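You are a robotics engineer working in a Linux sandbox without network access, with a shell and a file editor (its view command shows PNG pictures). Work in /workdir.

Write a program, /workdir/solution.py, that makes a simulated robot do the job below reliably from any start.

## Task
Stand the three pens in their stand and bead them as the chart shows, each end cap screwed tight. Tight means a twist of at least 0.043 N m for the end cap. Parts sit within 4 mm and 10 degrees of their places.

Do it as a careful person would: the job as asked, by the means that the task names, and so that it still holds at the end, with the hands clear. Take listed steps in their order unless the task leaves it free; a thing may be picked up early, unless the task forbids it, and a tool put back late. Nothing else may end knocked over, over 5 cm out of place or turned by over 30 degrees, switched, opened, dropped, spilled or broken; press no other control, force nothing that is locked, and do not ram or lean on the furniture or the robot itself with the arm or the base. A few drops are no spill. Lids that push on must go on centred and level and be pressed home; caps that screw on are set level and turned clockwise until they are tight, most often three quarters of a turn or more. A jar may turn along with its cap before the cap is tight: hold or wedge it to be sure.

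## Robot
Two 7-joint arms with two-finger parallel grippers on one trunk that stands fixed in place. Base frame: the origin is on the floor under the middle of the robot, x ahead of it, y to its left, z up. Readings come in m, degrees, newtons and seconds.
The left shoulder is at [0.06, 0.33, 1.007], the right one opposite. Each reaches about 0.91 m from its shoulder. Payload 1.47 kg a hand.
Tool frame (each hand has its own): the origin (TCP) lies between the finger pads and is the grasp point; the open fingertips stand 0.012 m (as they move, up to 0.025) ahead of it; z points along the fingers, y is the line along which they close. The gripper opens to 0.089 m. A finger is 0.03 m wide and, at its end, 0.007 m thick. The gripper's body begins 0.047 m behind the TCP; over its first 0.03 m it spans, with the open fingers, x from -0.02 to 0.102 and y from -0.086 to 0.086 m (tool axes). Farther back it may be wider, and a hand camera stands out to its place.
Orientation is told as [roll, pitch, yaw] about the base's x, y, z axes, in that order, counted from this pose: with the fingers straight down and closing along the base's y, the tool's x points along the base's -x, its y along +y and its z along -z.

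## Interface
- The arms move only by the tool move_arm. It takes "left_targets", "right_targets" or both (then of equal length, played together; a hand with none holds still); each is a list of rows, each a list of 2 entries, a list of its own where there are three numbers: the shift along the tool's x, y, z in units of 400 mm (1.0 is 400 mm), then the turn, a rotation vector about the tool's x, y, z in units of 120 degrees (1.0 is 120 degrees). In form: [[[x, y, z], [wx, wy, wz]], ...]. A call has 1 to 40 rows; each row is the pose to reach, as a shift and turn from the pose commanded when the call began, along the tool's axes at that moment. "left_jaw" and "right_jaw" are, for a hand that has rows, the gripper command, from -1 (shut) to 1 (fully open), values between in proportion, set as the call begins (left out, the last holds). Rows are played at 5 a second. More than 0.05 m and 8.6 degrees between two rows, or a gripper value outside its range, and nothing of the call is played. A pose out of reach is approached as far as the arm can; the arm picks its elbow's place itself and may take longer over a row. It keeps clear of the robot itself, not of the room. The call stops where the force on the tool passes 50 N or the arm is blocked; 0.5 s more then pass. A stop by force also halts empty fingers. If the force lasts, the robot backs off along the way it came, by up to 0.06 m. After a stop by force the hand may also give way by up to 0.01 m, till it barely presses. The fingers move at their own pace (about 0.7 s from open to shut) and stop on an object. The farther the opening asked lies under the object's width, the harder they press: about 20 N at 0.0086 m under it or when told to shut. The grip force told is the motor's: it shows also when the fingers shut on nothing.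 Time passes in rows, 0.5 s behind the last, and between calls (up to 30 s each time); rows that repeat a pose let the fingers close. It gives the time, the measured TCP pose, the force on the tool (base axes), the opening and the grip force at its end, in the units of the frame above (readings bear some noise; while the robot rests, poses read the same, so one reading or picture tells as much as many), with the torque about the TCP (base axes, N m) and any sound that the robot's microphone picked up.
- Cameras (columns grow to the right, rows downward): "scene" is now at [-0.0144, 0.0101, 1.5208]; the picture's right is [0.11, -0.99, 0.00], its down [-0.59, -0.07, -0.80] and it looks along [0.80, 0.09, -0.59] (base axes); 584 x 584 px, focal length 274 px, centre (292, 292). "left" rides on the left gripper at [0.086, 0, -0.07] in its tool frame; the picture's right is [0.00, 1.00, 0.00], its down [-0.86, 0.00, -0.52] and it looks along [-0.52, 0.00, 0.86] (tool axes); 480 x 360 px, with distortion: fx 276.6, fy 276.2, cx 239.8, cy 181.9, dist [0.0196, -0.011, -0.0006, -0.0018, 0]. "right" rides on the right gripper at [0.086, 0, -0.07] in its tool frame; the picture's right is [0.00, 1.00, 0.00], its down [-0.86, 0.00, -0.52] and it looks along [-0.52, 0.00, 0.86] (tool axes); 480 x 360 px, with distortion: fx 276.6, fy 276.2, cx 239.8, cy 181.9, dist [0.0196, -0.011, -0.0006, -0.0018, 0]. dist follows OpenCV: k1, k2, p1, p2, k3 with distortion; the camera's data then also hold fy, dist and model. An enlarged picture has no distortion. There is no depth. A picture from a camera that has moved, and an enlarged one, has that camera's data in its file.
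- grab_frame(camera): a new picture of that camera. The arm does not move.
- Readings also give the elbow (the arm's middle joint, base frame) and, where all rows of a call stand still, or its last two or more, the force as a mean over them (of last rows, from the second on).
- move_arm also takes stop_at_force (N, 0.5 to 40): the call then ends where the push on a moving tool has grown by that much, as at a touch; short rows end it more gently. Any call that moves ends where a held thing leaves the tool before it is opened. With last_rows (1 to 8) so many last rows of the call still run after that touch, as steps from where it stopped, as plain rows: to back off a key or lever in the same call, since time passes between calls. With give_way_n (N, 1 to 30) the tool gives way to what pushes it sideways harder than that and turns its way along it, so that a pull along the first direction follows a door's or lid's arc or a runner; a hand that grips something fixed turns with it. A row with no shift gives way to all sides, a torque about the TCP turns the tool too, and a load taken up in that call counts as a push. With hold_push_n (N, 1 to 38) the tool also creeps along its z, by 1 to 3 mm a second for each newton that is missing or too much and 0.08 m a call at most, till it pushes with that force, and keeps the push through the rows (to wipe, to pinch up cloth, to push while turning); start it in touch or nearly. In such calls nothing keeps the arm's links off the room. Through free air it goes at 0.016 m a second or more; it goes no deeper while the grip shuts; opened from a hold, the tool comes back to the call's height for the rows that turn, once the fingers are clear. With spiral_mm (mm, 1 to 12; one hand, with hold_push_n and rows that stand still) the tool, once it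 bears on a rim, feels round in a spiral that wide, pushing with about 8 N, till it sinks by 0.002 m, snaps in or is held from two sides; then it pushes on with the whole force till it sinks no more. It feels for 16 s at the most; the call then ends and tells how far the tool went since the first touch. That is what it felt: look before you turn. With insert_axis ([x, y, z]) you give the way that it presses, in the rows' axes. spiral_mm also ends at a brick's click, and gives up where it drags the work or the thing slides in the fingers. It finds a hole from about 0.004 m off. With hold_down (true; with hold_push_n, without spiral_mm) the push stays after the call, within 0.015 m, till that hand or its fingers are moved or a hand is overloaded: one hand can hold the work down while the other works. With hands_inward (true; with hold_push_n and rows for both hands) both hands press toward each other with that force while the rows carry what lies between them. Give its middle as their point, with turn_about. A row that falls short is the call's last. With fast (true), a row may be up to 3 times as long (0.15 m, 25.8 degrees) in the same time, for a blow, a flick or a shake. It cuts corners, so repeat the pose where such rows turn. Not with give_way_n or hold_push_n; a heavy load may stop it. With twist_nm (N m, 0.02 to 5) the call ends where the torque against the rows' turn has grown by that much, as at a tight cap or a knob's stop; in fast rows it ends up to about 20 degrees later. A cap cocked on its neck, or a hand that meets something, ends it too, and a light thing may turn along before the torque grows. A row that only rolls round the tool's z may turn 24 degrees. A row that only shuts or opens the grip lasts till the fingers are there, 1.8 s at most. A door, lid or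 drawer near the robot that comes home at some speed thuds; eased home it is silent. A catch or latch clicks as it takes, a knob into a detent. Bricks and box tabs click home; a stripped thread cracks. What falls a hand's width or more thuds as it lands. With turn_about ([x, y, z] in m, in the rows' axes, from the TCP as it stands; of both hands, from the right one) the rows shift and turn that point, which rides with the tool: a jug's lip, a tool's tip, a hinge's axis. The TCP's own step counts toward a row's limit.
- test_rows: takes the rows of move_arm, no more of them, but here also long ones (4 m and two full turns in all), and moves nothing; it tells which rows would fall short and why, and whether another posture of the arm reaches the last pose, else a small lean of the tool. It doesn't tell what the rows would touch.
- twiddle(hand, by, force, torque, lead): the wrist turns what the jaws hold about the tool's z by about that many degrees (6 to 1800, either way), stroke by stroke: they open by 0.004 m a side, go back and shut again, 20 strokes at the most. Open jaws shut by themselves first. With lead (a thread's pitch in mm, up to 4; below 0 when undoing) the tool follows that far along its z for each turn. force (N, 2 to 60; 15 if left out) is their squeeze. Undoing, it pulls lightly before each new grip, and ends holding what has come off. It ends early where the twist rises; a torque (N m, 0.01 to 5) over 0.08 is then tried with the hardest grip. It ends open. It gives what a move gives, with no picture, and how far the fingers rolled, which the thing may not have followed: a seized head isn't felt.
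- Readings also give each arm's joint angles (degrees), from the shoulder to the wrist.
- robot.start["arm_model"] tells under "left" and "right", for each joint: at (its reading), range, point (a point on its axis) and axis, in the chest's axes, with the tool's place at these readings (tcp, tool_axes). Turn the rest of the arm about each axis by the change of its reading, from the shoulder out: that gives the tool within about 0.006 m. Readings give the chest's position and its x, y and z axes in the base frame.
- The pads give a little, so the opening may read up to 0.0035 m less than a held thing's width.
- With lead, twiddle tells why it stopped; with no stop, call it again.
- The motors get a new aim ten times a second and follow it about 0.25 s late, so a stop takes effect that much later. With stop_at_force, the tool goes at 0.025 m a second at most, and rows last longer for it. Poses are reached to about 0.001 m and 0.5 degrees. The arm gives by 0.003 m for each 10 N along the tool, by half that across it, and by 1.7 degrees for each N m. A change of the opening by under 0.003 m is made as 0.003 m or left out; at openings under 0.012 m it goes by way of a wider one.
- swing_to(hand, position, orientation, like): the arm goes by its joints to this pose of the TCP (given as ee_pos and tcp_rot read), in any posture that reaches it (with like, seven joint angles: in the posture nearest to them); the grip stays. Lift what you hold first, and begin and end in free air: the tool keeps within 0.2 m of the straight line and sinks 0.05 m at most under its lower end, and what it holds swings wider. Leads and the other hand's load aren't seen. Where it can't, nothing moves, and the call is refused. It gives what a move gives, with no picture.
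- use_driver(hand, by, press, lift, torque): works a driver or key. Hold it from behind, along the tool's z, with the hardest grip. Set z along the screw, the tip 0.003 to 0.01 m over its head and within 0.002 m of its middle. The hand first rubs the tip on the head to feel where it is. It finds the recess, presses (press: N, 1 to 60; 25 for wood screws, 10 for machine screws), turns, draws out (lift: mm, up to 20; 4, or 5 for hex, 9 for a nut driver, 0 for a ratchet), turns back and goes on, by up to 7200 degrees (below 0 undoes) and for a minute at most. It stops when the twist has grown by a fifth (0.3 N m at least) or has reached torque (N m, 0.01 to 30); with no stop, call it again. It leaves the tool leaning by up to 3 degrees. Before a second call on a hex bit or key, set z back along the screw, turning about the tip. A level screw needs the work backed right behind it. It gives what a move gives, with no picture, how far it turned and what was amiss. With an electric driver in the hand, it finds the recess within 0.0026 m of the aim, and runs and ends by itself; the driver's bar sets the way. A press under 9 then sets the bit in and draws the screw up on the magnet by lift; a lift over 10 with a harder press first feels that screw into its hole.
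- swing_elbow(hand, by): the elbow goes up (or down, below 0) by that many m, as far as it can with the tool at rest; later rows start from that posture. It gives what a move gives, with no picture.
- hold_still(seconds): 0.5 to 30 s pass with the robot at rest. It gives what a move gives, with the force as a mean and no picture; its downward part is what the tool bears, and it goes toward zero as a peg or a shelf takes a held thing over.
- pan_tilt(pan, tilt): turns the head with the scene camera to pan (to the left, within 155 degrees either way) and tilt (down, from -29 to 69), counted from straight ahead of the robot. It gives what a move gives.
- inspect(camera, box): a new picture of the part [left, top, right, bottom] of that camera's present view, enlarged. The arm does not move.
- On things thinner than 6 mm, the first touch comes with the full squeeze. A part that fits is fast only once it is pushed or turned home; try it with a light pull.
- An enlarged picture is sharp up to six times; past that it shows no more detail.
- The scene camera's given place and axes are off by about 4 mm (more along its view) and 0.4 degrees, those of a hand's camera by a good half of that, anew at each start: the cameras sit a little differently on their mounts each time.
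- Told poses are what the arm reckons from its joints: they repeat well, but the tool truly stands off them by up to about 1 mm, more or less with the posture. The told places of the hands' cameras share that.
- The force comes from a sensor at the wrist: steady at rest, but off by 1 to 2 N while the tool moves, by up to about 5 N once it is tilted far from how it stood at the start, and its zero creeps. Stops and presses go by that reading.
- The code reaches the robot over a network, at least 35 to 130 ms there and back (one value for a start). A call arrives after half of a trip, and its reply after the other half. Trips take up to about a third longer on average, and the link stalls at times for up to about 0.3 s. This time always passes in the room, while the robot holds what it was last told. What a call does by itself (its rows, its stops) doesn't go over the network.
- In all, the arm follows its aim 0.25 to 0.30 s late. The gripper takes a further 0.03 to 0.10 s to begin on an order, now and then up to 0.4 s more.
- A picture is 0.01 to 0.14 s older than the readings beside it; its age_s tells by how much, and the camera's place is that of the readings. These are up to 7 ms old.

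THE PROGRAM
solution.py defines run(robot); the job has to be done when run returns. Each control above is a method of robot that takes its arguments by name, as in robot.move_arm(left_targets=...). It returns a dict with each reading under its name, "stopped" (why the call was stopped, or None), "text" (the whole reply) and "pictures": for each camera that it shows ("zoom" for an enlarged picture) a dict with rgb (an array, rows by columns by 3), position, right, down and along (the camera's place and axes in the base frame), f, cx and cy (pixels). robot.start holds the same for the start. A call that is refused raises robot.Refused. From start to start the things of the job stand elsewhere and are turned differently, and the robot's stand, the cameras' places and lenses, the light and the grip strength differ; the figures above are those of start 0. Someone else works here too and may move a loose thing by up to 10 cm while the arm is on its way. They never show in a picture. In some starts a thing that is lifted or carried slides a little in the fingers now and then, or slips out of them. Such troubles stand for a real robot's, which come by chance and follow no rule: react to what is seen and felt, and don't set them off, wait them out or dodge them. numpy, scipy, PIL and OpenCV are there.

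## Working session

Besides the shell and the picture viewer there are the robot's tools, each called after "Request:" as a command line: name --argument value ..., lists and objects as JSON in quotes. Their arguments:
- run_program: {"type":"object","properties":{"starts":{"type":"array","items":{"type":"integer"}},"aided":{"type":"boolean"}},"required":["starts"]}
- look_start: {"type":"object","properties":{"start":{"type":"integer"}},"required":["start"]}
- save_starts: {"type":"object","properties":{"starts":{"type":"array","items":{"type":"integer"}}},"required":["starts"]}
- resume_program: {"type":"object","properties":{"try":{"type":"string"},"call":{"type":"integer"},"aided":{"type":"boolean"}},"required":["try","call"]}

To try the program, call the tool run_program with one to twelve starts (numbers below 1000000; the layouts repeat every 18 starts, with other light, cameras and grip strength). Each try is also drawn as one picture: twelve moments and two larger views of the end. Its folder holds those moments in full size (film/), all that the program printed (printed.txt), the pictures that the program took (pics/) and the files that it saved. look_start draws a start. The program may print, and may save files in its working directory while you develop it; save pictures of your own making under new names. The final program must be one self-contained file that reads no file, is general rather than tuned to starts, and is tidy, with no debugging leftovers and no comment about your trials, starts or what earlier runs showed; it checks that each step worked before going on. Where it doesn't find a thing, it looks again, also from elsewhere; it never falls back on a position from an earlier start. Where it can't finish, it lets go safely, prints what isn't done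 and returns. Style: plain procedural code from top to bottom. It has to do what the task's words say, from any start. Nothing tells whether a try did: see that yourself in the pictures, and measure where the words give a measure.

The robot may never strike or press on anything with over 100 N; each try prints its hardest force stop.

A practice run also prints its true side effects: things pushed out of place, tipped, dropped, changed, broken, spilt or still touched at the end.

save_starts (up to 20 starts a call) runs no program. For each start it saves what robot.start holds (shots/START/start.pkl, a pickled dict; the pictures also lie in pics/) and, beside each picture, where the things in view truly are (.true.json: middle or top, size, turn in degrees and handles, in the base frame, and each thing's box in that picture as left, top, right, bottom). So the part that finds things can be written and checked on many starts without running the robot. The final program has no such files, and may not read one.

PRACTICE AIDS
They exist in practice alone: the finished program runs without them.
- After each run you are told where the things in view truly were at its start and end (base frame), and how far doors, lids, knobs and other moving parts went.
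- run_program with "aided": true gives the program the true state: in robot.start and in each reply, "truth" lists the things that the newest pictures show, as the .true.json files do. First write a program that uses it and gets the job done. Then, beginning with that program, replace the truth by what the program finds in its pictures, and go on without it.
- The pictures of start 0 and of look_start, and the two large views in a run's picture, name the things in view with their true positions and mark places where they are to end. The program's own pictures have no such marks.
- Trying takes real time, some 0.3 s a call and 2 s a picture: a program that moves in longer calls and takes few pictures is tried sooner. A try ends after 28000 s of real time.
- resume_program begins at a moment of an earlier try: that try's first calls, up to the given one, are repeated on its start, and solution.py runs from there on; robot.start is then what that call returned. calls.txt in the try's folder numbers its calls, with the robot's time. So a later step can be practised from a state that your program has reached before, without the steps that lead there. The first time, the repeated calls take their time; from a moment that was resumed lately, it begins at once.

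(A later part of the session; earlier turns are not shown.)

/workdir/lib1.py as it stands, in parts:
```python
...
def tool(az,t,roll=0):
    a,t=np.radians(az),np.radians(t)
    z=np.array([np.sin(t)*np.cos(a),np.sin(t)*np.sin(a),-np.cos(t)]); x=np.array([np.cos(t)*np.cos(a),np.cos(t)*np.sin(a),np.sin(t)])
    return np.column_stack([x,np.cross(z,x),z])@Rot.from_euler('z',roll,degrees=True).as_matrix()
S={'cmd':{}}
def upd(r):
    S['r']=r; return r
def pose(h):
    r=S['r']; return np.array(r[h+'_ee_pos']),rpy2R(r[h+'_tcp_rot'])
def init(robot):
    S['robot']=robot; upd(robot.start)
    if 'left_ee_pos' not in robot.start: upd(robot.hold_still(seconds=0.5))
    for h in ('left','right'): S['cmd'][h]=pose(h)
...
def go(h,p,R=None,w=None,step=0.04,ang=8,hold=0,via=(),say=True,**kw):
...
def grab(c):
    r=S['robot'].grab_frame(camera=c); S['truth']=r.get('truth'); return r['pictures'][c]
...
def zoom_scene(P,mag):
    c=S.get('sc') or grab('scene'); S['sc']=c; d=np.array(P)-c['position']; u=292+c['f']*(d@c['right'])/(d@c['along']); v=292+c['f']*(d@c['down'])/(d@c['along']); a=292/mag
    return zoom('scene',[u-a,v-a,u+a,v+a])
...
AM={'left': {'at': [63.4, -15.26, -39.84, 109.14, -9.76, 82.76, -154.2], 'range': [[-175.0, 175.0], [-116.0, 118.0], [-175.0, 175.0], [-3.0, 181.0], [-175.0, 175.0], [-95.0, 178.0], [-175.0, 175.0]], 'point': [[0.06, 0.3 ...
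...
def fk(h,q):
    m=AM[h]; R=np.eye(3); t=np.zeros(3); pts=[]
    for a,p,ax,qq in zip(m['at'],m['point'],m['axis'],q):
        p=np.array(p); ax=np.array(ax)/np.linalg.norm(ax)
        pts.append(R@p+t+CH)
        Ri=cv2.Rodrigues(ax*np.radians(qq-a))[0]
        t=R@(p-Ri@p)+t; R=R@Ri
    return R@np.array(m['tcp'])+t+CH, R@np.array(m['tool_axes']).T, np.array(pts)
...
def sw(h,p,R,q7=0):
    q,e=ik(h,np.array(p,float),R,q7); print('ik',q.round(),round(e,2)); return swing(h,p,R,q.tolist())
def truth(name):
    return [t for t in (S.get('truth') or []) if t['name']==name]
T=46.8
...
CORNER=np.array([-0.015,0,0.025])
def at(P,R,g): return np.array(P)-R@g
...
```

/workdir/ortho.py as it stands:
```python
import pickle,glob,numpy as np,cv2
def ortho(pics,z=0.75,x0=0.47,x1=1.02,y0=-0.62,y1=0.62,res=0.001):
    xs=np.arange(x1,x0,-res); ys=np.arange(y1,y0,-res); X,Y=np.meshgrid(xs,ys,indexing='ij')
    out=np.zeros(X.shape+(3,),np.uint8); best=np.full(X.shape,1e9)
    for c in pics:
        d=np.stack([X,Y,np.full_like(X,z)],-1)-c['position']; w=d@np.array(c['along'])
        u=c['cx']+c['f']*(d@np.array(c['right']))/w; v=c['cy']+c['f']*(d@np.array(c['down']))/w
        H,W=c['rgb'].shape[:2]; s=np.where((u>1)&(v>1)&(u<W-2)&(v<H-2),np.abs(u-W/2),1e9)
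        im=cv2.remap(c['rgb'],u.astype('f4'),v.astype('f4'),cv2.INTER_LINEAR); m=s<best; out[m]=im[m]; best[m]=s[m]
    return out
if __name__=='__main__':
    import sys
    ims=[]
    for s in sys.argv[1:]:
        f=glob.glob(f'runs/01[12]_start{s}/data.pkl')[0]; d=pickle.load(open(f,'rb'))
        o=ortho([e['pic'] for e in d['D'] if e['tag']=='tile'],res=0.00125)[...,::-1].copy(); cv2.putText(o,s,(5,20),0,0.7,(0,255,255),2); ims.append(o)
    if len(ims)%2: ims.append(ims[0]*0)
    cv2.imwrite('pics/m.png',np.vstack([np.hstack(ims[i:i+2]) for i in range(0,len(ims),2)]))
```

View /workdir/pics/m.png

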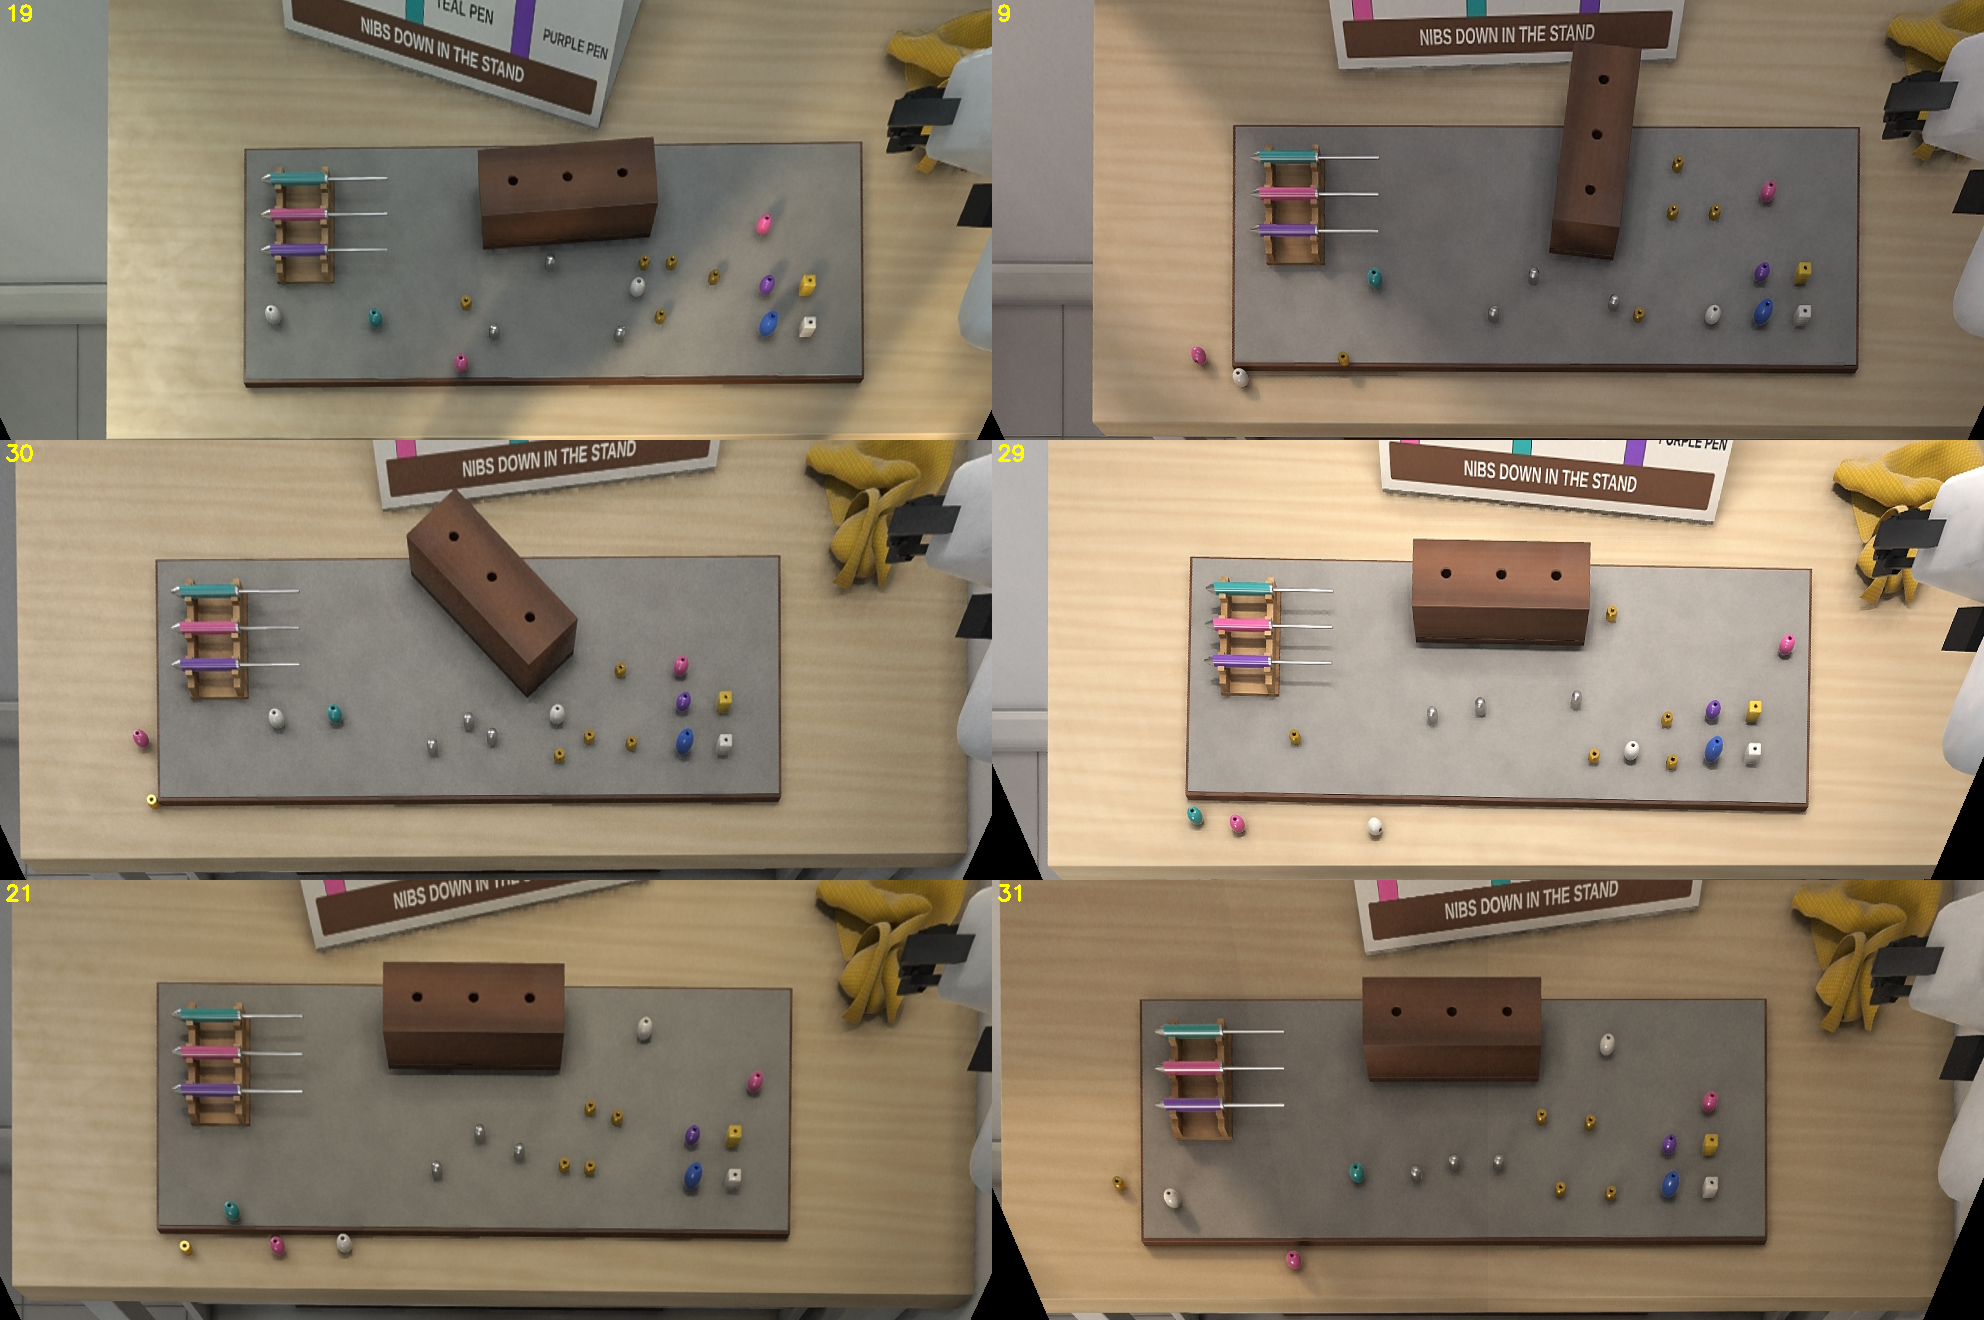

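```bash
cd /workdir && python3 - <<'E'
import pickle,numpy as np
d=pickle.load(open('runs/012_start19/data.pkl','rb'))
for i,e in enumerate(d['D']):
    s=[t['centre'] for t in e['truth'] or [] if t['name']=='pen stand']
    if i>4 and i<15: print(i,e['tag'],e['hand'],e['pose'][0],s)
E
cp solution.py collect1.py
cat > exp.py <<'E'

def radial(h,P): return np.degrees(np.arctan2(P[1]-(0.33 if h=='left' else -0.33),P[0]-0.06))
def stand():
    grab('scene'); t=truth('pen stand')[0]; print('stand',t['centre'],t['yaw'],t['tilt'],[u['centre'] for u in truth('pen bead board')]); return t
def run(robot):
    init(robot)
    sw('left',[0.52,0.52,1.03],tool(20,T))
    h='right'; t=stand(); C=np.array(t['centre']); a=np.radians(t['yaw']); u=np.array([np.cos(a),np.sin(a),0])
    P=C+[0,0,0.021]-0.085*u*np.sign(u[0])
    R=tool(radial(h,P),60)
    sw(h,at(P+[0,0,0.05],R,CORNER),R)
    go(h,at(P+[0,0,0.006],R,CORNER),R,w=0.0)
    go(h,at(P-[0,0,0.01],R,CORNER),R,stop_at_force=3,step=0.002)
    p=S['cmd'][h][0]; print('corner',p+R@CORNER)
    for dz,d in ((0.002,[0,-0.02,0]),(0.004,[0,-0.04,0]),(0.006,[0,-0.06,0]),(0.005,[-0.05,-0.06,0])):
        q=S['cmd'][h][0].copy(); q[2]=p[2]-dz
        go(h,q,R); go(h,p+d-[0,0,dz],R,step=0.005); stand()
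    go(h,S['cmd'][h][0]+[0,0,0.1],R)
    stand()
E
cat lib1.py exp.py > solution.py
```

```text
5 stand left [ 0.7163 -0.0488  0.889 ] [[0.775, -0.083, 0.771]]
6 stand2 left [ 0.7163 -0.0488  0.889 ] [[0.775, -0.083, 0.771]]
7 fingers left [ 0.7163 -0.0488  0.889 ] [[0.775, -0.083, 0.771]]
8 hover teal round bead left [0.6285 0.1551 0.8283] [[0.775, -0.083, 0.771]]
9 hover pink round bead left [0.5722 0.0495 0.8282] [[0.775, -0.083, 0.771]]
10 hover gold spacer bead left [0.6506 0.0439 0.8284] [[0.775, -0.083, 0.771]]
11 pens left [0.6849 0.2116 0.8692] [[0.775, -0.083, 0.771]]
12 stand right [ 0.7109 -0.1053  0.8893] [[0.775, -0.083, 0.771]]
13 stand2 right [ 0.7109 -0.1053  0.8893] [[0.775, -0.083, 0.771]]
14 fingers right [ 0.7109 -0.1053  0.8893] [[0.775, -0.083, 0.771]]
```

Request:
run_program --starts '[9]' --aided true

```text
start 9: the program ran to its end; ended at 22 s after 19 calls; force stops 0; side effects: none; picture: runs/013_start9/film.png
truly, at the start (base frame, m): pen stand middle [0.803, -0.124, 0.771], turned 173.0 degrees; pink pen middle [0.753, 0.212, 0.771], turned 0.0 degrees; pink round bead middle [0.772, -0.34, 0.758], turned -91.0 degrees; gold spacer bead middle [0.568, 0.181, 0.754], turned -127.0 degrees; white cube bead middle [0.621, -0.383, 0.757], turned -90.0 degrees; gold spacer bead middle [0.623, -0.183, 0.754], turned -130.0 degrees; pink round bead middle [0.576, 0.363, 0.748], turned 72.0 degrees; teal pen middle [0.797, 0.212, 0.771], turned 0.0 degrees; gold spacer bead middle [0.75, -0.224, 0.754], turned -40.0 degrees; teal round bead middle [0.664, 0.142, 0.758], turned -153.0 degrees; yellow cube bead middle [0.673, -0.383, 0.757], turned -90.0 degrees; white round bead middle [0.621, -0.273, 0.758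], turned -59.0 degrees; gold spacer bead middle [0.75, -0.276, 0.754], turned 35.0 degrees; purple pen middle [0.709, 0.212, 0.771], turned 0.0 degrees; purple round bead middle [0.673, -0.333, 0.758], turned -90.0 degrees; blue barrel bead middle [0.621, -0.333, 0.762], turned -90.0 degrees
truly, at the end (base frame, m): pen stand middle [0.803, -0.126, 0.771], turned 173.0 degrees; pink pen middle [0.753, 0.212, 0.771], turned 0.0 degrees; pink round bead middle [0.772, -0.34, 0.758], turned -91.0 degrees; gold spacer bead middle [0.568, 0.181, 0.754], turned -127.0 degrees; gold spacer bead middle [0.623, -0.183, 0.754], turned -130.0 degrees; pink round bead middle [0.576, 0.363, 0.748], turned 72.0 degrees; teal pen middle [0.797, 0.212, 0.771], turned 0.0 degrees; gold spacer bead middle [0.75, -0.224, 0.754], turned -40.0 degrees; teal round bead middle [0.664, 0.142, 0.758], turned -153.0 degrees; yellow cube bead middle [0.673, -0.383, 0.757], turned -90.0 degrees; white round bead middle [0.621, -0.273, 0.758], turned -59.0 degrees; gold spacer bead middle [0.75, -0.276, 0.754], turned 35.0 degrees; purple pen middle [0.709, 0.212, 0.771], turned 0.0 degrees; purple round bead middle [0.673, -0.333, 0.758], turned -90.0 degrees; blue barrel bead middle [0.621, -0.333, 0.762], turned -90.0 degrees; white round bead middle [0.549, 0.311, 0.748], turned -159.0 degrees
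, -0.5, 0.0] M [0.02, 0.0, 0.06] w 0.0889 0.1 q [ 18  38   1 119   1 -37  -1]  
8.2 right [ 0.7052 -0.1176  0.8237] err [0.  0.5 0.2] mm [-0.1  0.2 -0.1] deg F [0.3, 0.0, -0.7] M [0.02, -0.07, 0.0] w 0.0 16.0 q [ 18  44   1 117   1 -41  -1]  
10.0 right [ 0.7055 -0.1181  0.8183] err [ 0.3 -0.  10.8] mm [-0.1  0.2 -0.1] deg F [-0.2, -0.1, 0.1] M [0.03, -0.1, 0.02] w 0.0 16.0 q [ 18  45   1 116   1 -41  -1] stopped in row 6 (right hand): the force on the tool changed by as much as was asked; the commanded pose now lies on the row's line, as far along as the tool got {'stopped in row 6 (right hand)': "the force on the tool changed by as much as was asked; the commanded pose now lies on the row's line, as far along as the tool got"}
corner [ 0.71894385 -0.11368374  0.79280962]
10.8 right [ 0.7052 -0.1181  0.8181] err [-0.3  0.   1.8] mm [-0.1 -0.4 -0.1] deg F [-1.9, -0.9, 2.6] M [0.05, -0.1, 0.03] w 0.0 16.2 q [ 18  46   1 116   1 -42  -1]  
12.4 right [ 0.7051 -0.1358  0.8181] err [-0.4  2.3  1.8] mm [ 0.4 -0.3  0.2] deg F [0.4, 1.9, 3.3] M [0.07, -0.09, 0.05] w 0.0 16.3 q [ 14  45   2 117  -3 -43   0]  
stand [0.803, -0.124, 0.771] 173.0 0 []
13.3 right [ 0.7051 -0.1359  0.818 ] err [-0.4  2.2  3.7] mm [ 0.3 -0.4  0.3] deg F [-1.1, 1.4, 5.5] M [0.07, -0.08, 0.05] w 0.0 16.1 q [ 14  45   2 117  -3 -43   0]  
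14.8 right [ 0.7054 -0.1541  0.8178] err [-0.1  4.   3.5] mm [ 0.4 -0.5  0.4] deg F [-0.4, 3.2, 5.0] M [0.11, -0.13, 0.05] w 0.0 16.0 q [ 11  45   2 118  -7 -44   1]  
stand [0.803, -0.124, 0.771] 173.0 0 []
15.7 right [ 0.7053 -0.1546  0.8177] err [-0.2  3.5  5.4] mm [ 0.5 -0.7  0.4] deg F [-1.1, 3.2, 7.5] M [0.12, -0.15, 0.02] w 0.0 16.3 q [ 11  45   2 118  -7 -44   1]  
17.1 right [ 0.7055 -0.1781  0.8121] err [ 0.  -0.  -0.2] mm [ 0.1  0.  -0. ] deg F [0.0, -0.6, -0.4] M [0.04, -0.08, 0.05] w 0.0 15.8 q [  8  45   2 119 -10 -44   2]  
stand [0.803, -0.126, 0.771] 173.0 0 []
18.1 right [ 0.7054 -0.1776  0.813 ] err [-0.1  0.5 -0.3] mm [ 0.1 -0.1  0.1] deg F [-0.1, -0.2, -0.3] M [0.02, -0.05, 0.02] w 0.0 15.6 q [  8  45   2 119 -10 -44   2]  
20.9 right [ 0.6555 -0.178   0.813 ] err [ 0.   0.1 -0.3] mm [ 0.1 -0.1  0.1] deg F [0.0, -0.3, -0.5] M [0.04, -0.06, 0.05] w 0.0 15.9 q [ 10  41   1 130  -8 -50   0]  
stand [0.803, -0.126, 0.771] 173.0 0 []
22.3 right [ 0.6547 -0.1788  0.9128] err [-0.8 -0.7 -0.5] mm [ 0.1  0.  -0. ] deg F [0.2, -0.3, -0.4] M [0.03, -0.05, 0.06] w 0.0 15.9 q [  8  23   3 135 -10 -38   3]  
stand [0.803, -0.126, 0.771] 173.0 0 []
```

```bash
cd /workdir; python3 - <<'E'
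import pickle,numpy as np,cv2,glob
d=pickle.load(open('runs/012_start19/data.pkl','rb'))
for i,e in enumerate(d['D']):
    s=[t['centre'] for t in e['truth'] or [] if t['name']=='pen stand']
    if i>14: print(i,e['tag'],e['pose'][0],s)
ims=[]
for s in ('19','29'):
    d=pickle.load(open(f'runs/012_start{s}/data.pkl','rb'))
    e=[e for e in d['D'] if e['tag'].startswith('hover') and e['hand']=='right'][0]; c=e['pic']; p,R=e['pose']
    print({k:(np.round(R.T@np.array(v),3) if k in('right','down','along') else v) for k,v in c.items() if k!='rgb'},e['w'])
    im=cv2.resize(c['rgb'][...,::-1],None,fx=2,fy=2,interpolation=cv2.INTER_CUBIC); im=(255*(im/255.)**0.6).astype('u1')
    for x in (-0.015,0.015):
        for y in (-1,1):
            D=p+R@np.array([x,y*e['w']/2,0.024])-c['position']; u=c['cx']+c['f']*(D@c['right'])/(D@c['along']); v=c['cy']+c['f']*(D@c['down'])/(D@c['along'])
            cv2.circle(im,(int(u*2),int(v*2)),3,(0,0,255),-1)
    ims.append(im)
cv2.imwrite('pics/m.png',np.hstack(ims))
E
```

```text
15 hover gold spacer bead [ 0.6794 -0.2698  0.8286] [[0.775, -0.083, 0.771]]
16 hover gold spacer bead [ 0.6984 -0.2175  0.8282] [[0.798, -0.145, 0.771]]
17 hover pink round bead [ 0.7415 -0.3299  0.8285] [[0.798, -0.145, 0.771]]
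18 hover white round bead [ 0.6643 -0.175   0.8286] [[0.798, -0.145, 0.771]]
19 hover blue barrel bead [ 0.6133 -0.3331  0.8283] [[0.798, -0.145, 0.771]]
20 hover yellow cube bead [ 0.665  -0.3829  0.8286] [[0.798, -0.145, 0.771]]
{'position': array([ 0.6857, -0.2693,  0.9381]), 'right': array([-0.001,  1.   , -0.   ]), 'down': array([-0.856, -0.001, -0.517]), 'along': array([-0.518, -0.   ,  0.856]), 'f': 828.2, 'cx': 238.9, 'cy': -54.4, 'age_s': 0.031} 0.05
{'position': array([ 0.6764, -0.334 ,  0.9376]), 'right': array([-0.   ,  1.   , -0.002]), 'down': array([-0.854, -0.001, -0.519]), 'along': array([-0.519,  0.001,  0.854]), 'f': 827.6, 'cx': 241.8, 'cy': -51.2, 'age_s': 0.043} 0.0499
```

View /workdir/pics/m.png

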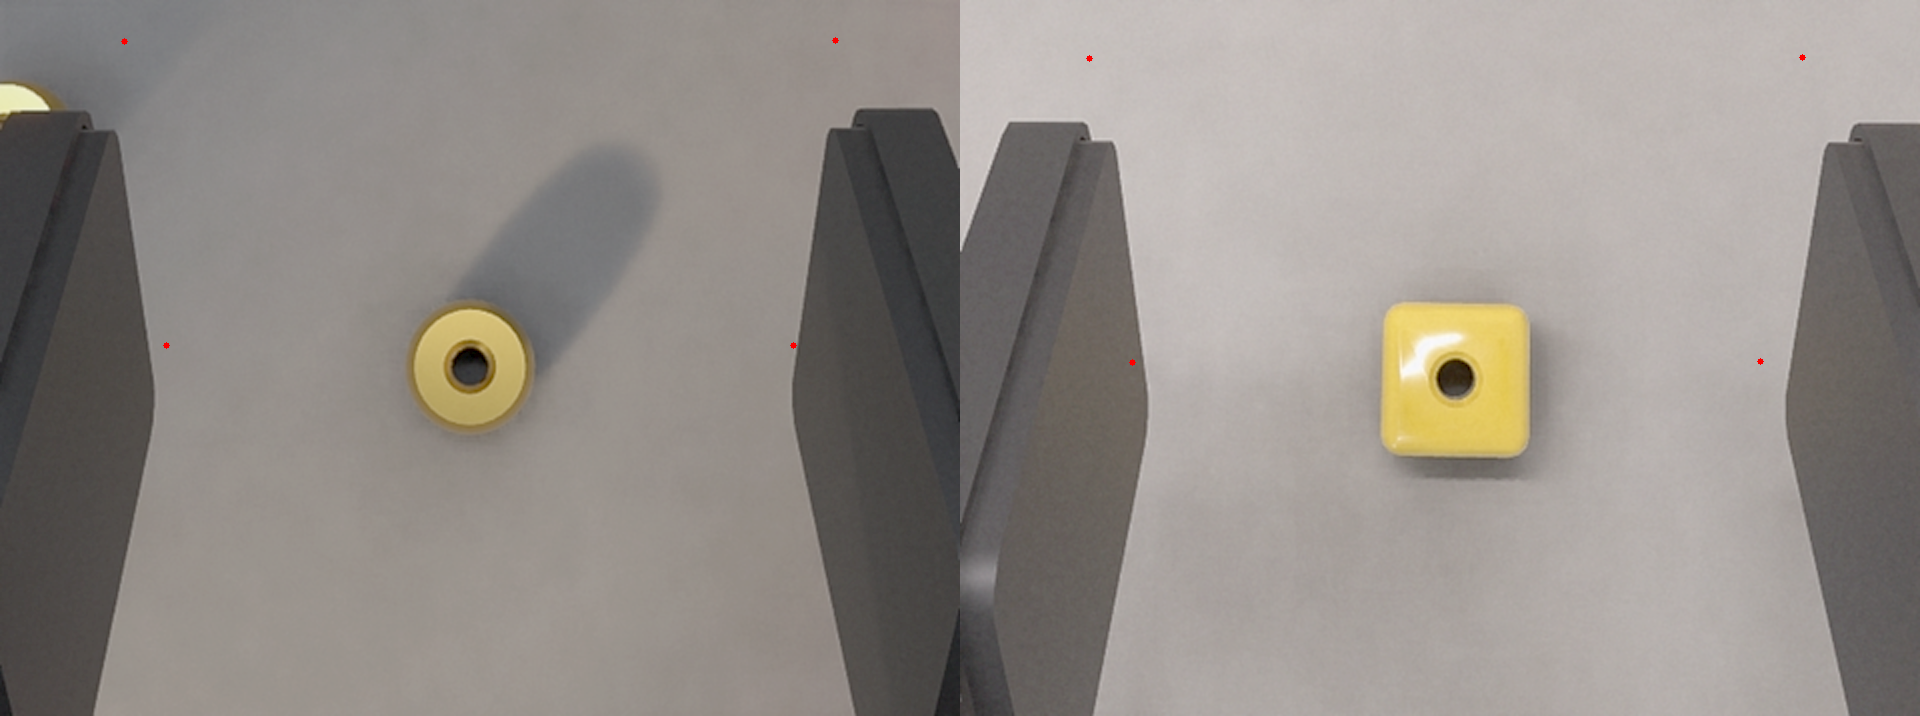

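```bash
cd /workdir && cat > exp.py <<'E'

def radial(h,P): return np.degrees(np.arctan2(P[1]-(0.33 if h=='left' else -0.33),P[0]-0.06))
def stand():
    grab('scene'); t=truth('pen stand')[0]; print('stand',t['centre'],t['yaw'],t['tilt']); return t
def ik2(h,p,R,q5):
    rg=np.array(AM[h]['range']); s=1 if h=='right' else -1
    q0=np.array([s*np.degrees(np.arctan2(p[1]+0.33*s,p[0]-0.06)),30,0,100,q5,10,-q5])
    W=np.array([.0,.001,.02,.001,.005,.001,.001])
    def f(q):
        P,Rr,_=fk(h,q)
        return np.r_[(P-p)*1000,Rot.from_matrix(Rr@R.T).as_rotvec()*300,(q-q0)*W]
    return least_squares(f,q0,bounds=(rg[:,0]+2,rg[:,1]-2)).x
def run(robot):
    init(robot)
    import lib_quiet if False else None
E
cat > exp.py <<'E'

def radial(h,P): return np.degrees(np.arctan2(P[1]-(0.33 if h=='left' else -0.33),P[0]-0.06))
def show(*a): pass
def stand():
    grab('scene'); t=truth('pen stand')[0]; print('stand',t['centre'],t['yaw'],t['tilt']); return t
def run(robot):
    init(robot)
    sw('right',[0.55,-0.37,1.03],tool(-3,T))
    t=stand(); h='left'
    if abs(t['yaw']-173)<5:
        C=np.array(t['centre']); P=np.array([0.875,-0.195,0.758]); h='right'; sw('left',[0.52,0.52,1.03],tool(20,T))
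        R=tool(radial(h,P),55); sw(h,at(P+[0,0,0.12],R,CORNER),R); go(h,at(P,R,CORNER),R,w=0)
        for k in range(4):
            P=P+[-0.008,0.03,0]; R=tool(radial(h,P),55); r=go(h,at(P,R,CORNER),R,step=0.005); print(r['right_contact_force'],r['stopped']); stand()
        go(h,at(P+[0,0,0.15],R,CORNER),R); return
    D=[]
    for roll in (0,90):
        R=tool(-60,50,roll); sw(h,[0.5,-0.0,1.0],R,roll); go(h,None,w=0.028,hold=3)
        upd(robot.pan_tilt(pan=5,tilt=42)); S['sc']=None; p,Q=pose(h); D.append((zoom_scene(p-0.1*Q[:,2],3),p,Q))
    pickle.dump(D,open('shape.pkl','wb'))
    g=np.array([-0.015,0,0.025])
    for C,tl,lo,hi in (([0.798,0.1,0.96],35,-30,35),([0.798,0.1,0.96],47,-30,40),([0.798,0.0,0.96],47,-30,35),([0.798,0.0,0.96],58,-30,35)):
        a=radial(h,C); R=tool(a,tl); sw(h,at(C,R,g),R); print('tilt',tl,C)
        cur=a
        for k in range(5):
            to=a+(hi if k%2==0 else lo); n=int(abs(to-cur)/8)+1; t0=S['r']['clock']
            w=[(at(C,tool(b,tl),g),tool(b,tl)) for b in np.linspace(cur,to,n+1)[1:]]
            r=go(h,*w[-1],via=w[:-1],ang=8.5); cur=to; p,Q=pose(h)
            print(round(r['clock']-t0,1),((p+Q@g-C)*1000).round(1),np.round(r['left_joint angles']).astype(int),np.round(r['left_elbow'],2),(r['stopped'] or '')[:40])
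E
cat lib1.py exp.py > solution.py
```

```text
(no output)
```

Request:
run_program --starts '[9,0]' --aided true

```text
start 9: the program ran to its end; ended at 21 s after 14 calls; force stops 0; side effects: none; picture: runs/014_start9/film.png
truly, at the start (base frame, m): pen stand middle [0.803, -0.124, 0.771], turned 173.0 degrees; pink pen middle [0.753, 0.212, 0.771], turned 0.0 degrees; pink round bead middle [0.772, -0.34, 0.758], turned -91.0 degrees; gold spacer bead middle [0.568, 0.181, 0.754], turned -127.0 degrees; white cube bead middle [0.621, -0.383, 0.757], turned -90.0 degrees; gold spacer bead middle [0.623, -0.183, 0.754], turned -130.0 degrees; pink round bead middle [0.576, 0.363, 0.748], turned 72.0 degrees; teal pen middle [0.797, 0.212, 0.771], turned 0.0 degrees; gold spacer bead middle [0.75, -0.224, 0.754], turned -40.0 degrees; teal round bead middle [0.664, 0.142, 0.758], turned -153.0 degrees; yellow cube bead middle [0.673, -0.383, 0.757], turned -90.0 degrees; white round bead middle [0.621, -0.273, 0.758], turned -59.0 degrees; gold spacer bead middle [0.75, -0.276, 0.754], turned 35.0 degrees; purple pen middle [0.709, 0.212, 0.771], turned 0.0 degrees; purple round bead middle [0.673, -0.333, 0.758], turned -90.0 degrees; blue barrel bead middle [0.621, -0.333, 0.762], turned -90.0 degrees
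truly, at the end (base frame, m): pen stand middle [0.767, -0.038, 0.771], turned -161.0 degrees; pink pen middle [0.753, 0.212, 0.771], turned 0.0 degrees; pink round bead middle [0.772, -0.34, 0.758], turned -91.0 degrees; gold spacer bead middle [0.568, 0.181, 0.754], turned -127.0 degrees; gold spacer bead middle [0.623, -0.183, 0.754], turned -130.0 degrees; pink round bead middle [0.576, 0.363, 0.748], turned 72.0 degrees; teal pen middle [0.797, 0.212, 0.771], turned 0.0 degrees; gold spacer bead middle [0.75, -0.224, 0.754], turned -40.0 degrees; teal round bead middle [0.664, 0.142, 0.758], turned -153.0 degrees; white round bead middle [0.621, -0.273, 0.758], turned -59.0 degrees; gold spacer bead middle [0.75, -0.276, 0.754], turned 35.0 degrees; purple pen middle [0.709, 0.212, 0.771], turned 0.0 degrees; purple round bead middle [0.673, -0.333, 0.758], turned -90.0 degrees; blue barrel bead middle [0.621, -0.333, 0.762], turned -90.0 degrees; white round bead middle [0.549, 0.311, 0.748], turned -159.0 degrees; gold spacer bead middle [0.809, -0.23, 0.754], turned -9.0 degrees
ik [ -4. -21.  -0. 150.   8.   4.  -8.] 0.0
stand [0.803, -0.124, 0.771] 173.0 0
ik [-21. -19.  -0. 149.  11.   4. -12.] 0.0
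ik [ 9. 51. -0. 81.  0. -6. -0.] 0.0
[0.1, -2.2, 0.7] None
stand [0.8, -0.111, 0.771] 179.0 0
[-0.2, -2.1, 3.3] None
stand [0.79, -0.085, 0.771] -175.0 0
[1.6, -3.7, 3.6] None
stand [0.78, -0.063, 0.771] -170.0 0
[-1.9, -2.2, 4.8] None
stand [0.767, -0.038, 0.771] -161.0 0

start 0: the program ran to its end; ended at 78 s after 36 calls; force stops 0; side effects: none; picture: runs/014_start0/film.png
truly, at the start (base frame, m): pen stand middle [0.798, 0.082, 0.771], turned -90.0 degrees; pink pen middle [0.753, 0.362, 0.771], turned 0.0 degrees; pink round bead middle [0.753, -0.263, 0.758], turned 171.0 degrees; gold spacer bead middle [0.58, 0.356, 0.754], turned -146.0 degrees; white cube bead middle [0.621, -0.233, 0.757], turned -90.0 degrees; gold spacer bead middle [0.623, -0.092, 0.754], turned 70.0 degrees; pink round bead middle [0.58, 0.432, 0.758], turned 97.0 degrees; teal pen middle [0.797, 0.362, 0.771], turned 0.0 degrees; gold spacer bead middle [0.672, -0.081, 0.754], turned -6.0 degrees; teal round bead middle [0.662, 0.261, 0.758], turned 120.0 degrees; yellow cube bead middle [0.673, -0.233, 0.757], turned -90.0 degrees; white round bead middle [0.64, -0.059, 0.758], turned -6.0 degrees; gold spacer bead middle [0.673, -0.133, 0.754], turned -90.0 degrees; purple pen middle [0.709, 0.362, 0.771], turned 0.0 degrees; purple round bead middle [0.673, -0.183, 0.758], turned -90.0 degrees; blue barrel bead middle [0.621, -0.183, 0.762], turned -90.0 degrees
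truly, at the end (base frame, m): pen stand middle [0.798, 0.082, 0.771], turned -90.0 degrees; pink pen middle [0.753, 0.362, 0.771], turned 0.0 degrees; pink round bead middle [0.753, -0.263, 0.758], turned 171.0 degrees; gold spacer bead middle [0.58, 0.356, 0.754], turned -146.0 degrees; white cube bead middle [0.621, -0.233, 0.757], turned -90.0 degrees; gold spacer bead middle [0.623, -0.092, 0.754], turned 70.0 degrees; pink round bead middle [0.58, 0.432, 0.758], turned 97.0 degrees; teal pen middle [0.797, 0.362, 0.771], turned 0.0 degrees; gold spacer bead middle [0.672, -0.081, 0.754], turned -6.0 degrees; teal round bead middle [0.662, 0.261, 0.758], turned 120.0 degrees; yellow cube bead middle [0.673, -0.233, 0.757], turned -90.0 degrees; white round bead middle [0.64, -0.059, 0.758], turned -6.0 degrees; gold spacer bead middle [0.673, -0.133, 0.754], turned -90.0 degrees; purple pen middle [0.709, 0.362, 0.771], turned 0.0 degrees; purple round bead middle [0.673, -0.183, 0.758], turned -90.0 degrees; blue barrel bead middle [0.621, -0.183, 0.762], turned -90.0 degrees
ik [ -4. -21.  -0. 150.   8.   4.  -8.] 0.0
stand [0.798, 0.082, 0.771] -90.0 0
ik [  27.   10.  -11.  116. -109.  -36.   83.] 0.0
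ik [-41. -17.  71. 132.  90.  34. 173.] 7.82
ik [17. 38. -0. 75. -0. 33.  0.] 0.0
tilt 35 [0.798, 0.1, 0.96]
1.6 [ 0.4 -0.5  0.6] [ 34  45 -20  62 -10  47  46] [0.27 0.21 1.18] 
2.6 [-0.   0.8  0.2] [  1  43  20  66   8  43 -39] [0.3  0.31 1.19] 
2.4 [-0.1  0.2  0.3] [ 34  45 -20  62 -11  48  46] [0.27 0.21 1.18] 
2.5 [ 0.4 -0.   0.4] [  0  44  21  66   8  44 -40] [0.3  0.31 1.18] 
2.4 [-0.1  0.6  0.9] [ 34  45 -20  62 -11  48  46] [0.27 0.21 1.18] 
ik [17. 33. -0. 90. -0. 10.  0.] 0.0
tilt 47 [0.798, 0.1, 0.96]
2.0 [ 0.1 -0.4 -0.1] [ 52  47 -43  74  -8  35  57] [0.24 0.16 1.18] 
2.5 [-0.3  0.1  0.5] [-16  43  40  82   6  24 -45] [0.29 0.36 1.2 ] 
2.4 [0.3 0.9 0.4] [ 52  47 -43  74  -9  35  57] [0.24 0.16 1.18] 
3.2 [-0.2 -0.4 -0.2] [-16  43  40  82   6  24 -45] [0.29 0.36 1.2 ] 
2.6 [-0.7 -0.1 -1.2] [ 52  48 -44  74  -7  35  56] [0.24 0.16 1.18] 
ik [24. 40. -0. 78. -0. 15.  0.] 0.0
tilt 47 [0.798, 0.0, 0.96]
1.6 [ 0.4  0.1 -0.2] [ 51  53 -38  63  -4  36  49] [0.25 0.15 1.15] 
2.4 [-0.3 -0.7  0.5] [  0  49  32  68   8  30 -46] [0.31 0.3  1.17] 
2.4 [0.6 0.9 0.4] [ 51  52 -38  63  -5  35  49] [0.25 0.15 1.15] 
2.4 [-0.8 -1.   0.8] [ -1  49  33  68   8  30 -46] [0.31 0.3  1.17] 
2.4 [0.8 0.9 0.3] [ 51  52 -37  63  -6  35  50] [0.25 0.15 1.15] 
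ik [24. 39. -0. 88. -0. -6.  0.] 0.0
tilt 58 [0.798, 0.0, 0.96]
1.7 [-0.1 -0.3  0.3] [ 67  62 -62  75  15  21  46] [0.21 0.1  1.12] 
3.2 [-0.1 -0.1  0. ] [-18  58  57  79 -13  15 -41] [0.32 0.37 1.14] 
2.4 [0.5 0.  0.2] [ 67  61 -61  75  14  22  46] [0.21 0.1  1.12] 
3.2 [ 0.2 -0.7 -0.7] [-18  58  57  79 -13  14 -41] [0.32 0.37 1.14] 
3.3 [ 0.7  0.8 -0. ] [ 67  62 -62  75  15  21  46] [0.21 0.1  1.12]
```

```bash
cd /workdir
python3 - <<'E'
import pickle,numpy as np,cv2
D=pickle.load(open('runs/014_start0/shape.pkl','rb')); ims=[]
for k,(c,p,Q) in enumerate(D):
    v=Q.T@(c['position']-p); print(v/np.linalg.norm(v))
    ax=1 if abs(v[0])>abs(v[1]) else 0
    a=np.arange(-0.13,0.13,0.0004); z=np.arange(0.04,-0.30,-0.0004); Z,A=np.meshgrid(z,a,indexing='ij')
    P=p+Z[...,None]*Q[:,2]+A[...,None]*Q[:,ax]; d=P-c['position']; w=d@c['along']
    im=cv2.remap(c['rgb'][...,::-1],(c['cx']+c['f']*(d@c['right'])/w).astype('f4'),(c['cy']+c['f']*(d@c['down'])/w).astype('f4'),1)
    im=(255*(im/255.)**0.6).astype('u1')
    for t in np.arange(-0.12,0.13,0.02): j=int((t+0.13)/0.0004); im[::3,j]=(0,0,255); cv2.putText(im,'%d'%round(t*1000),(j-10,12),0,0.4,(0,255,255))
    for t in np.arange(0.02,-0.3,-0.02): i=int((0.04-t)/0.0004); im[i,::3]=(0,0,255); cv2.putText(im,'%d'%round(t*1000),(0,i),0,0.4,(0,255,255))
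    ims.append(im)
cv2.imwrite('pics/m.png',np.hstack(ims))
E
```

```text
[ 0.30749282  0.61103719 -0.72943932]
[ 0.61032987 -0.30313039 -0.73185341]
```

View /workdir/pics/m.png

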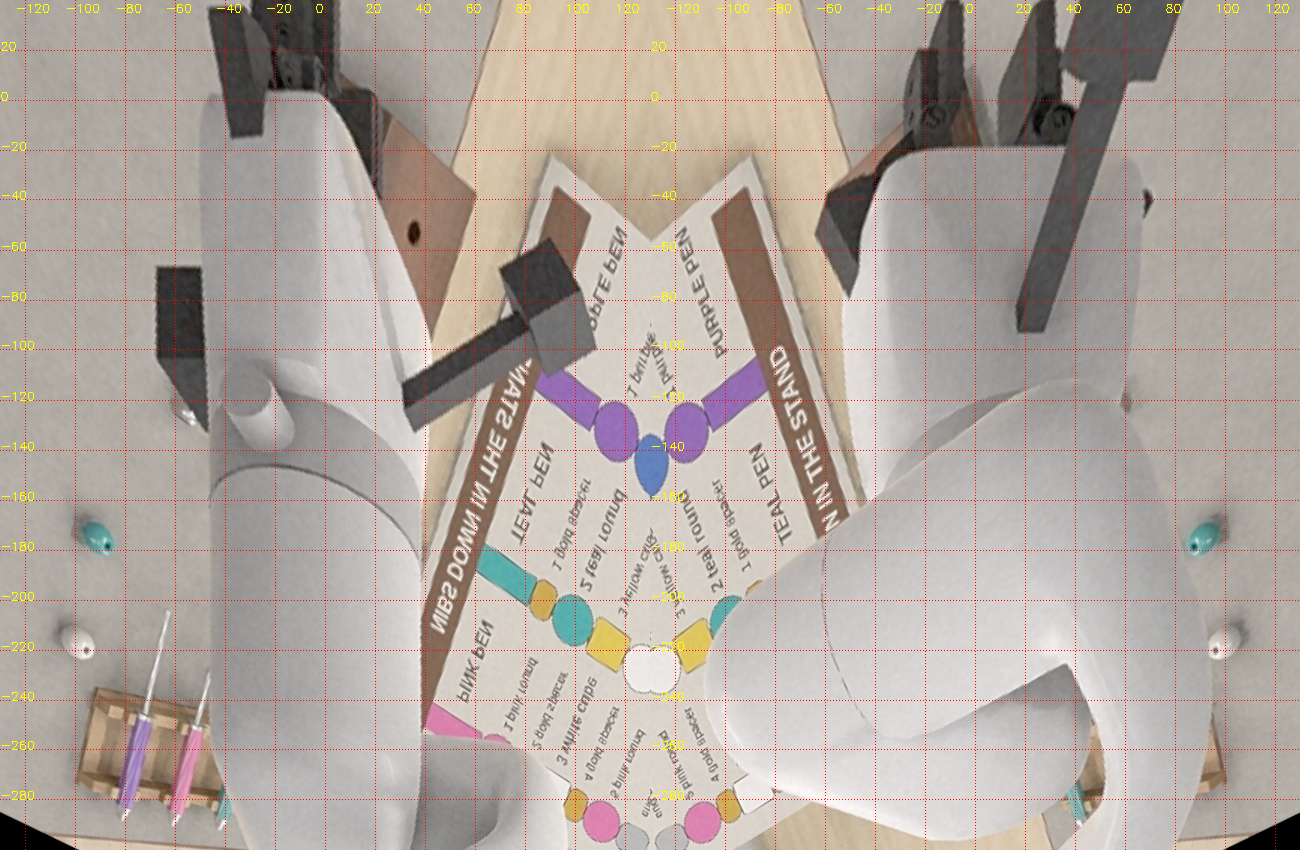

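```bash
mkdir -p /workdir/dev && cd /workdir
cat > dev/data.py <<'E'
import pickle,glob,numpy as np
def load():
    out={}
    for f in sorted(glob.glob('/workdir/runs/01[12]_*/data.pkl')):
        d=pickle.load(open(f,'rb')); s=int(f.split('start')[1].split('/')[0])
        th={}
        for e in d['D']:
            for k in ('position','right','down','along'): e['pic'][k]=np.array(e['pic'][k],float)
            for t in e['truth'] or []: th.setdefault((t['name'],tuple(t['centre'])),t)
        d['all']=list(th.values()); out[s]=d
    return out
E
cat > dev/t_fing.py <<'E'
import sys; sys.path.insert(0,'/workdir/dev')
from data import *; import cv2
from scipy.optimize import least_squares
def project(cam,P):
    d=np.asarray(P)-cam['position']; w=d@cam['along']
    return np.stack([cam['cx']+cam['f']*(d@cam['right'])/w,cam['cy']+cam['f']*(d@cam['down'])/w],-1)
def corner(cam,p,R,w,side,C):
    g=cv2.GaussianBlur(np.log(cam['rgb'].astype('f4').mean(2)+10),(0,0),1.0); gx=-side*cv2.Sobel(g,-1,1,0)/8
    c=np.array([C[0],side*w/2,C[1]]); s=np.linspace(0.004,0.02,30)[:,None]
    pts=project(cam,p+np.vstack([c+s*[1,0,0],c+s*[0,0,-1]])@R.T); c0=project(cam,p+R@c)
    du=np.arange(-45,45,0.25); dv=np.arange(-45,45,0.5); U,V=np.meshgrid(du,dv)
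    sc=sum(cv2.remap(gx,(U+u).astype('f4'),(V+v).astype('f4'),1) for u,v in pts)/len(pts)
    k=np.argmax(sc); return c0+[U.flat[k],V.flat[k]],sc.flat[k]
C=np.array([-0.015,0.021]); res=[]
for s,d in load().items():
    for h in ('left','right'):
        E=[];B=[]
        for e in d['D']:
            if e['tag'].startswith('hover') and e['hand']==h:
                cam=e['pic']; p,R=e['pose']; w=0.05
                cs=[corner(cam,p,R,w,sd,C) for sd in (-1,1)]
                P=p+np.array([[C[0],sd*w/2,C[1]] for sd in (-1,1)])@R.T
                r=least_squares(lambda t:(project(cam,P-R@t/1000)-[c[0] for c in cs]).ravel(),np.zeros(3))
                E.append(np.r_[r.x,np.abs(r.fun).max(),min(c[1] for c in cs),e['w']*1000])
        E=np.array(E); print(s,h,np.median(E,0).round(2),E[:,:3].std(0).round(2)); res.append(np.median(E,0)[:3])
print(np.mean(res,0),np.std(res,0))
E
python3 dev/t_fing.py
```

```text
10 left [-2.05 -1.45  2.51  0.    0.23 50.  ] [0.43 0.24 0.15]
10 right [ 0.72 -1.09 -2.69  1.37  0.22 50.  ] [0.3  0.17 0.22]
4 left [ 0.58  0.13 -5.3   0.89  0.24 50.  ] [0.48 0.25 0.22]
4 right [ 2.07 -0.    2.    1.49  0.24 50.  ] [0.36 0.21 0.19]
9 left [ 5.52  2.71 -3.33  0.51  0.2  49.9 ] [0.42 0.32 0.18]
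9 right [ 1.73  1.14 -3.54  0.63  0.17 49.9 ] [0.37 0.26 0.13]
19 left [-0.83  1.06  2.55  0.76  0.22 50.  ] [0.23 0.12 0.2 ]
19 right [ 3.11  0.57  0.15  1.    0.24 50.  ] [0.24 0.18 0.17]
20 left [ 1.94  0.29 -4.81  0.25  0.24 50.  ] [0.12 0.25 0.05]
20 right [-0.39  1.82 -1.2   0.63  0.27 50.  ] [0.14 0.26 0.16]
21 left [1.59e+00 6.30e-01 4.00e-02 2.50e-01 2.60e-01 5.00e+01] [0.25 0.04 0.17]
21 right [ 2.76  0.27 -5.08  1.    0.24 50.  ] [0.29 0.21 0.11]
23 left [ 3.3  -2.97 -3.27  2.25  0.23 50.  ] [0.34 0.15 0.08]
23 right [ 2.31  0.43 -1.08  1.87  0.24 50.  ] [0.26 0.18 0.12]
24 left [-0.46  2.01  1.72  1.25  0.22 50.  ] [0.07 0.24 0.12]
24 right [-0.67  4.98 -0.69  1.88  0.2  50.  ] [0.16 0.26 0.14]
25 left [-1.08 -0.39  0.87  0.    0.24 49.9 ] [0.57 0.17 0.15]
25 right [-0.26 -1.34 -3.02  0.12  0.23 49.9 ] [0.26 0.22 0.18]
26 left [ 4.18  1.4  -1.22  0.75  0.22 50.  ] [0.23 0.19 0.12]
26 right [-1.51  1.84 -0.85  0.5   0.22 50.  ] [1.3  0.27 0.2 ]
29 left [-3.14 -0.1   0.91  2.25  0.32 49.9 ] [0.14 0.08 0.27]
29 right [ 3.12 -1.39  0.24  0.37  0.25 49.9 ] [0.26 0.29 0.28]
30 left [ 1.77 -1.38 -0.98  0.75  0.24 50.  ] [0.26 0.39 0.2 ]
30 right [-1.31  0.51 -2.21  0.88  0.22 50.  ] [0.3  0.32 0.13]
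31 left [-1.65  1.37  3.63  2.76  0.19 50.  ] [0.32 0.02 0.19]
31 right [ 0.74  1.72  1.2   0.88  0.21 50.  ] [0.18 0.2  0.38]
32 left [ 1.37  0.36 -3.66  0.5   0.25 49.9 ] [0.19 0.07 0.1 ]
32 right [ 2.81 -1.04 -2.57  1.62  0.22 49.9 ] [2.11 0.22 0.11]
33 left [-0.15 -2.76 -3.15  1.    0.22 49.9 ] [0.29 0.28 0.29]
33 right [-1.39  0.75 -4.9   0.62  0.28 49.9 ] [0.09 0.13 0.22]
[ 0.8242168   0.33620924 -1.25785995] [2.03381389 1.60617277 2.45964773]
```

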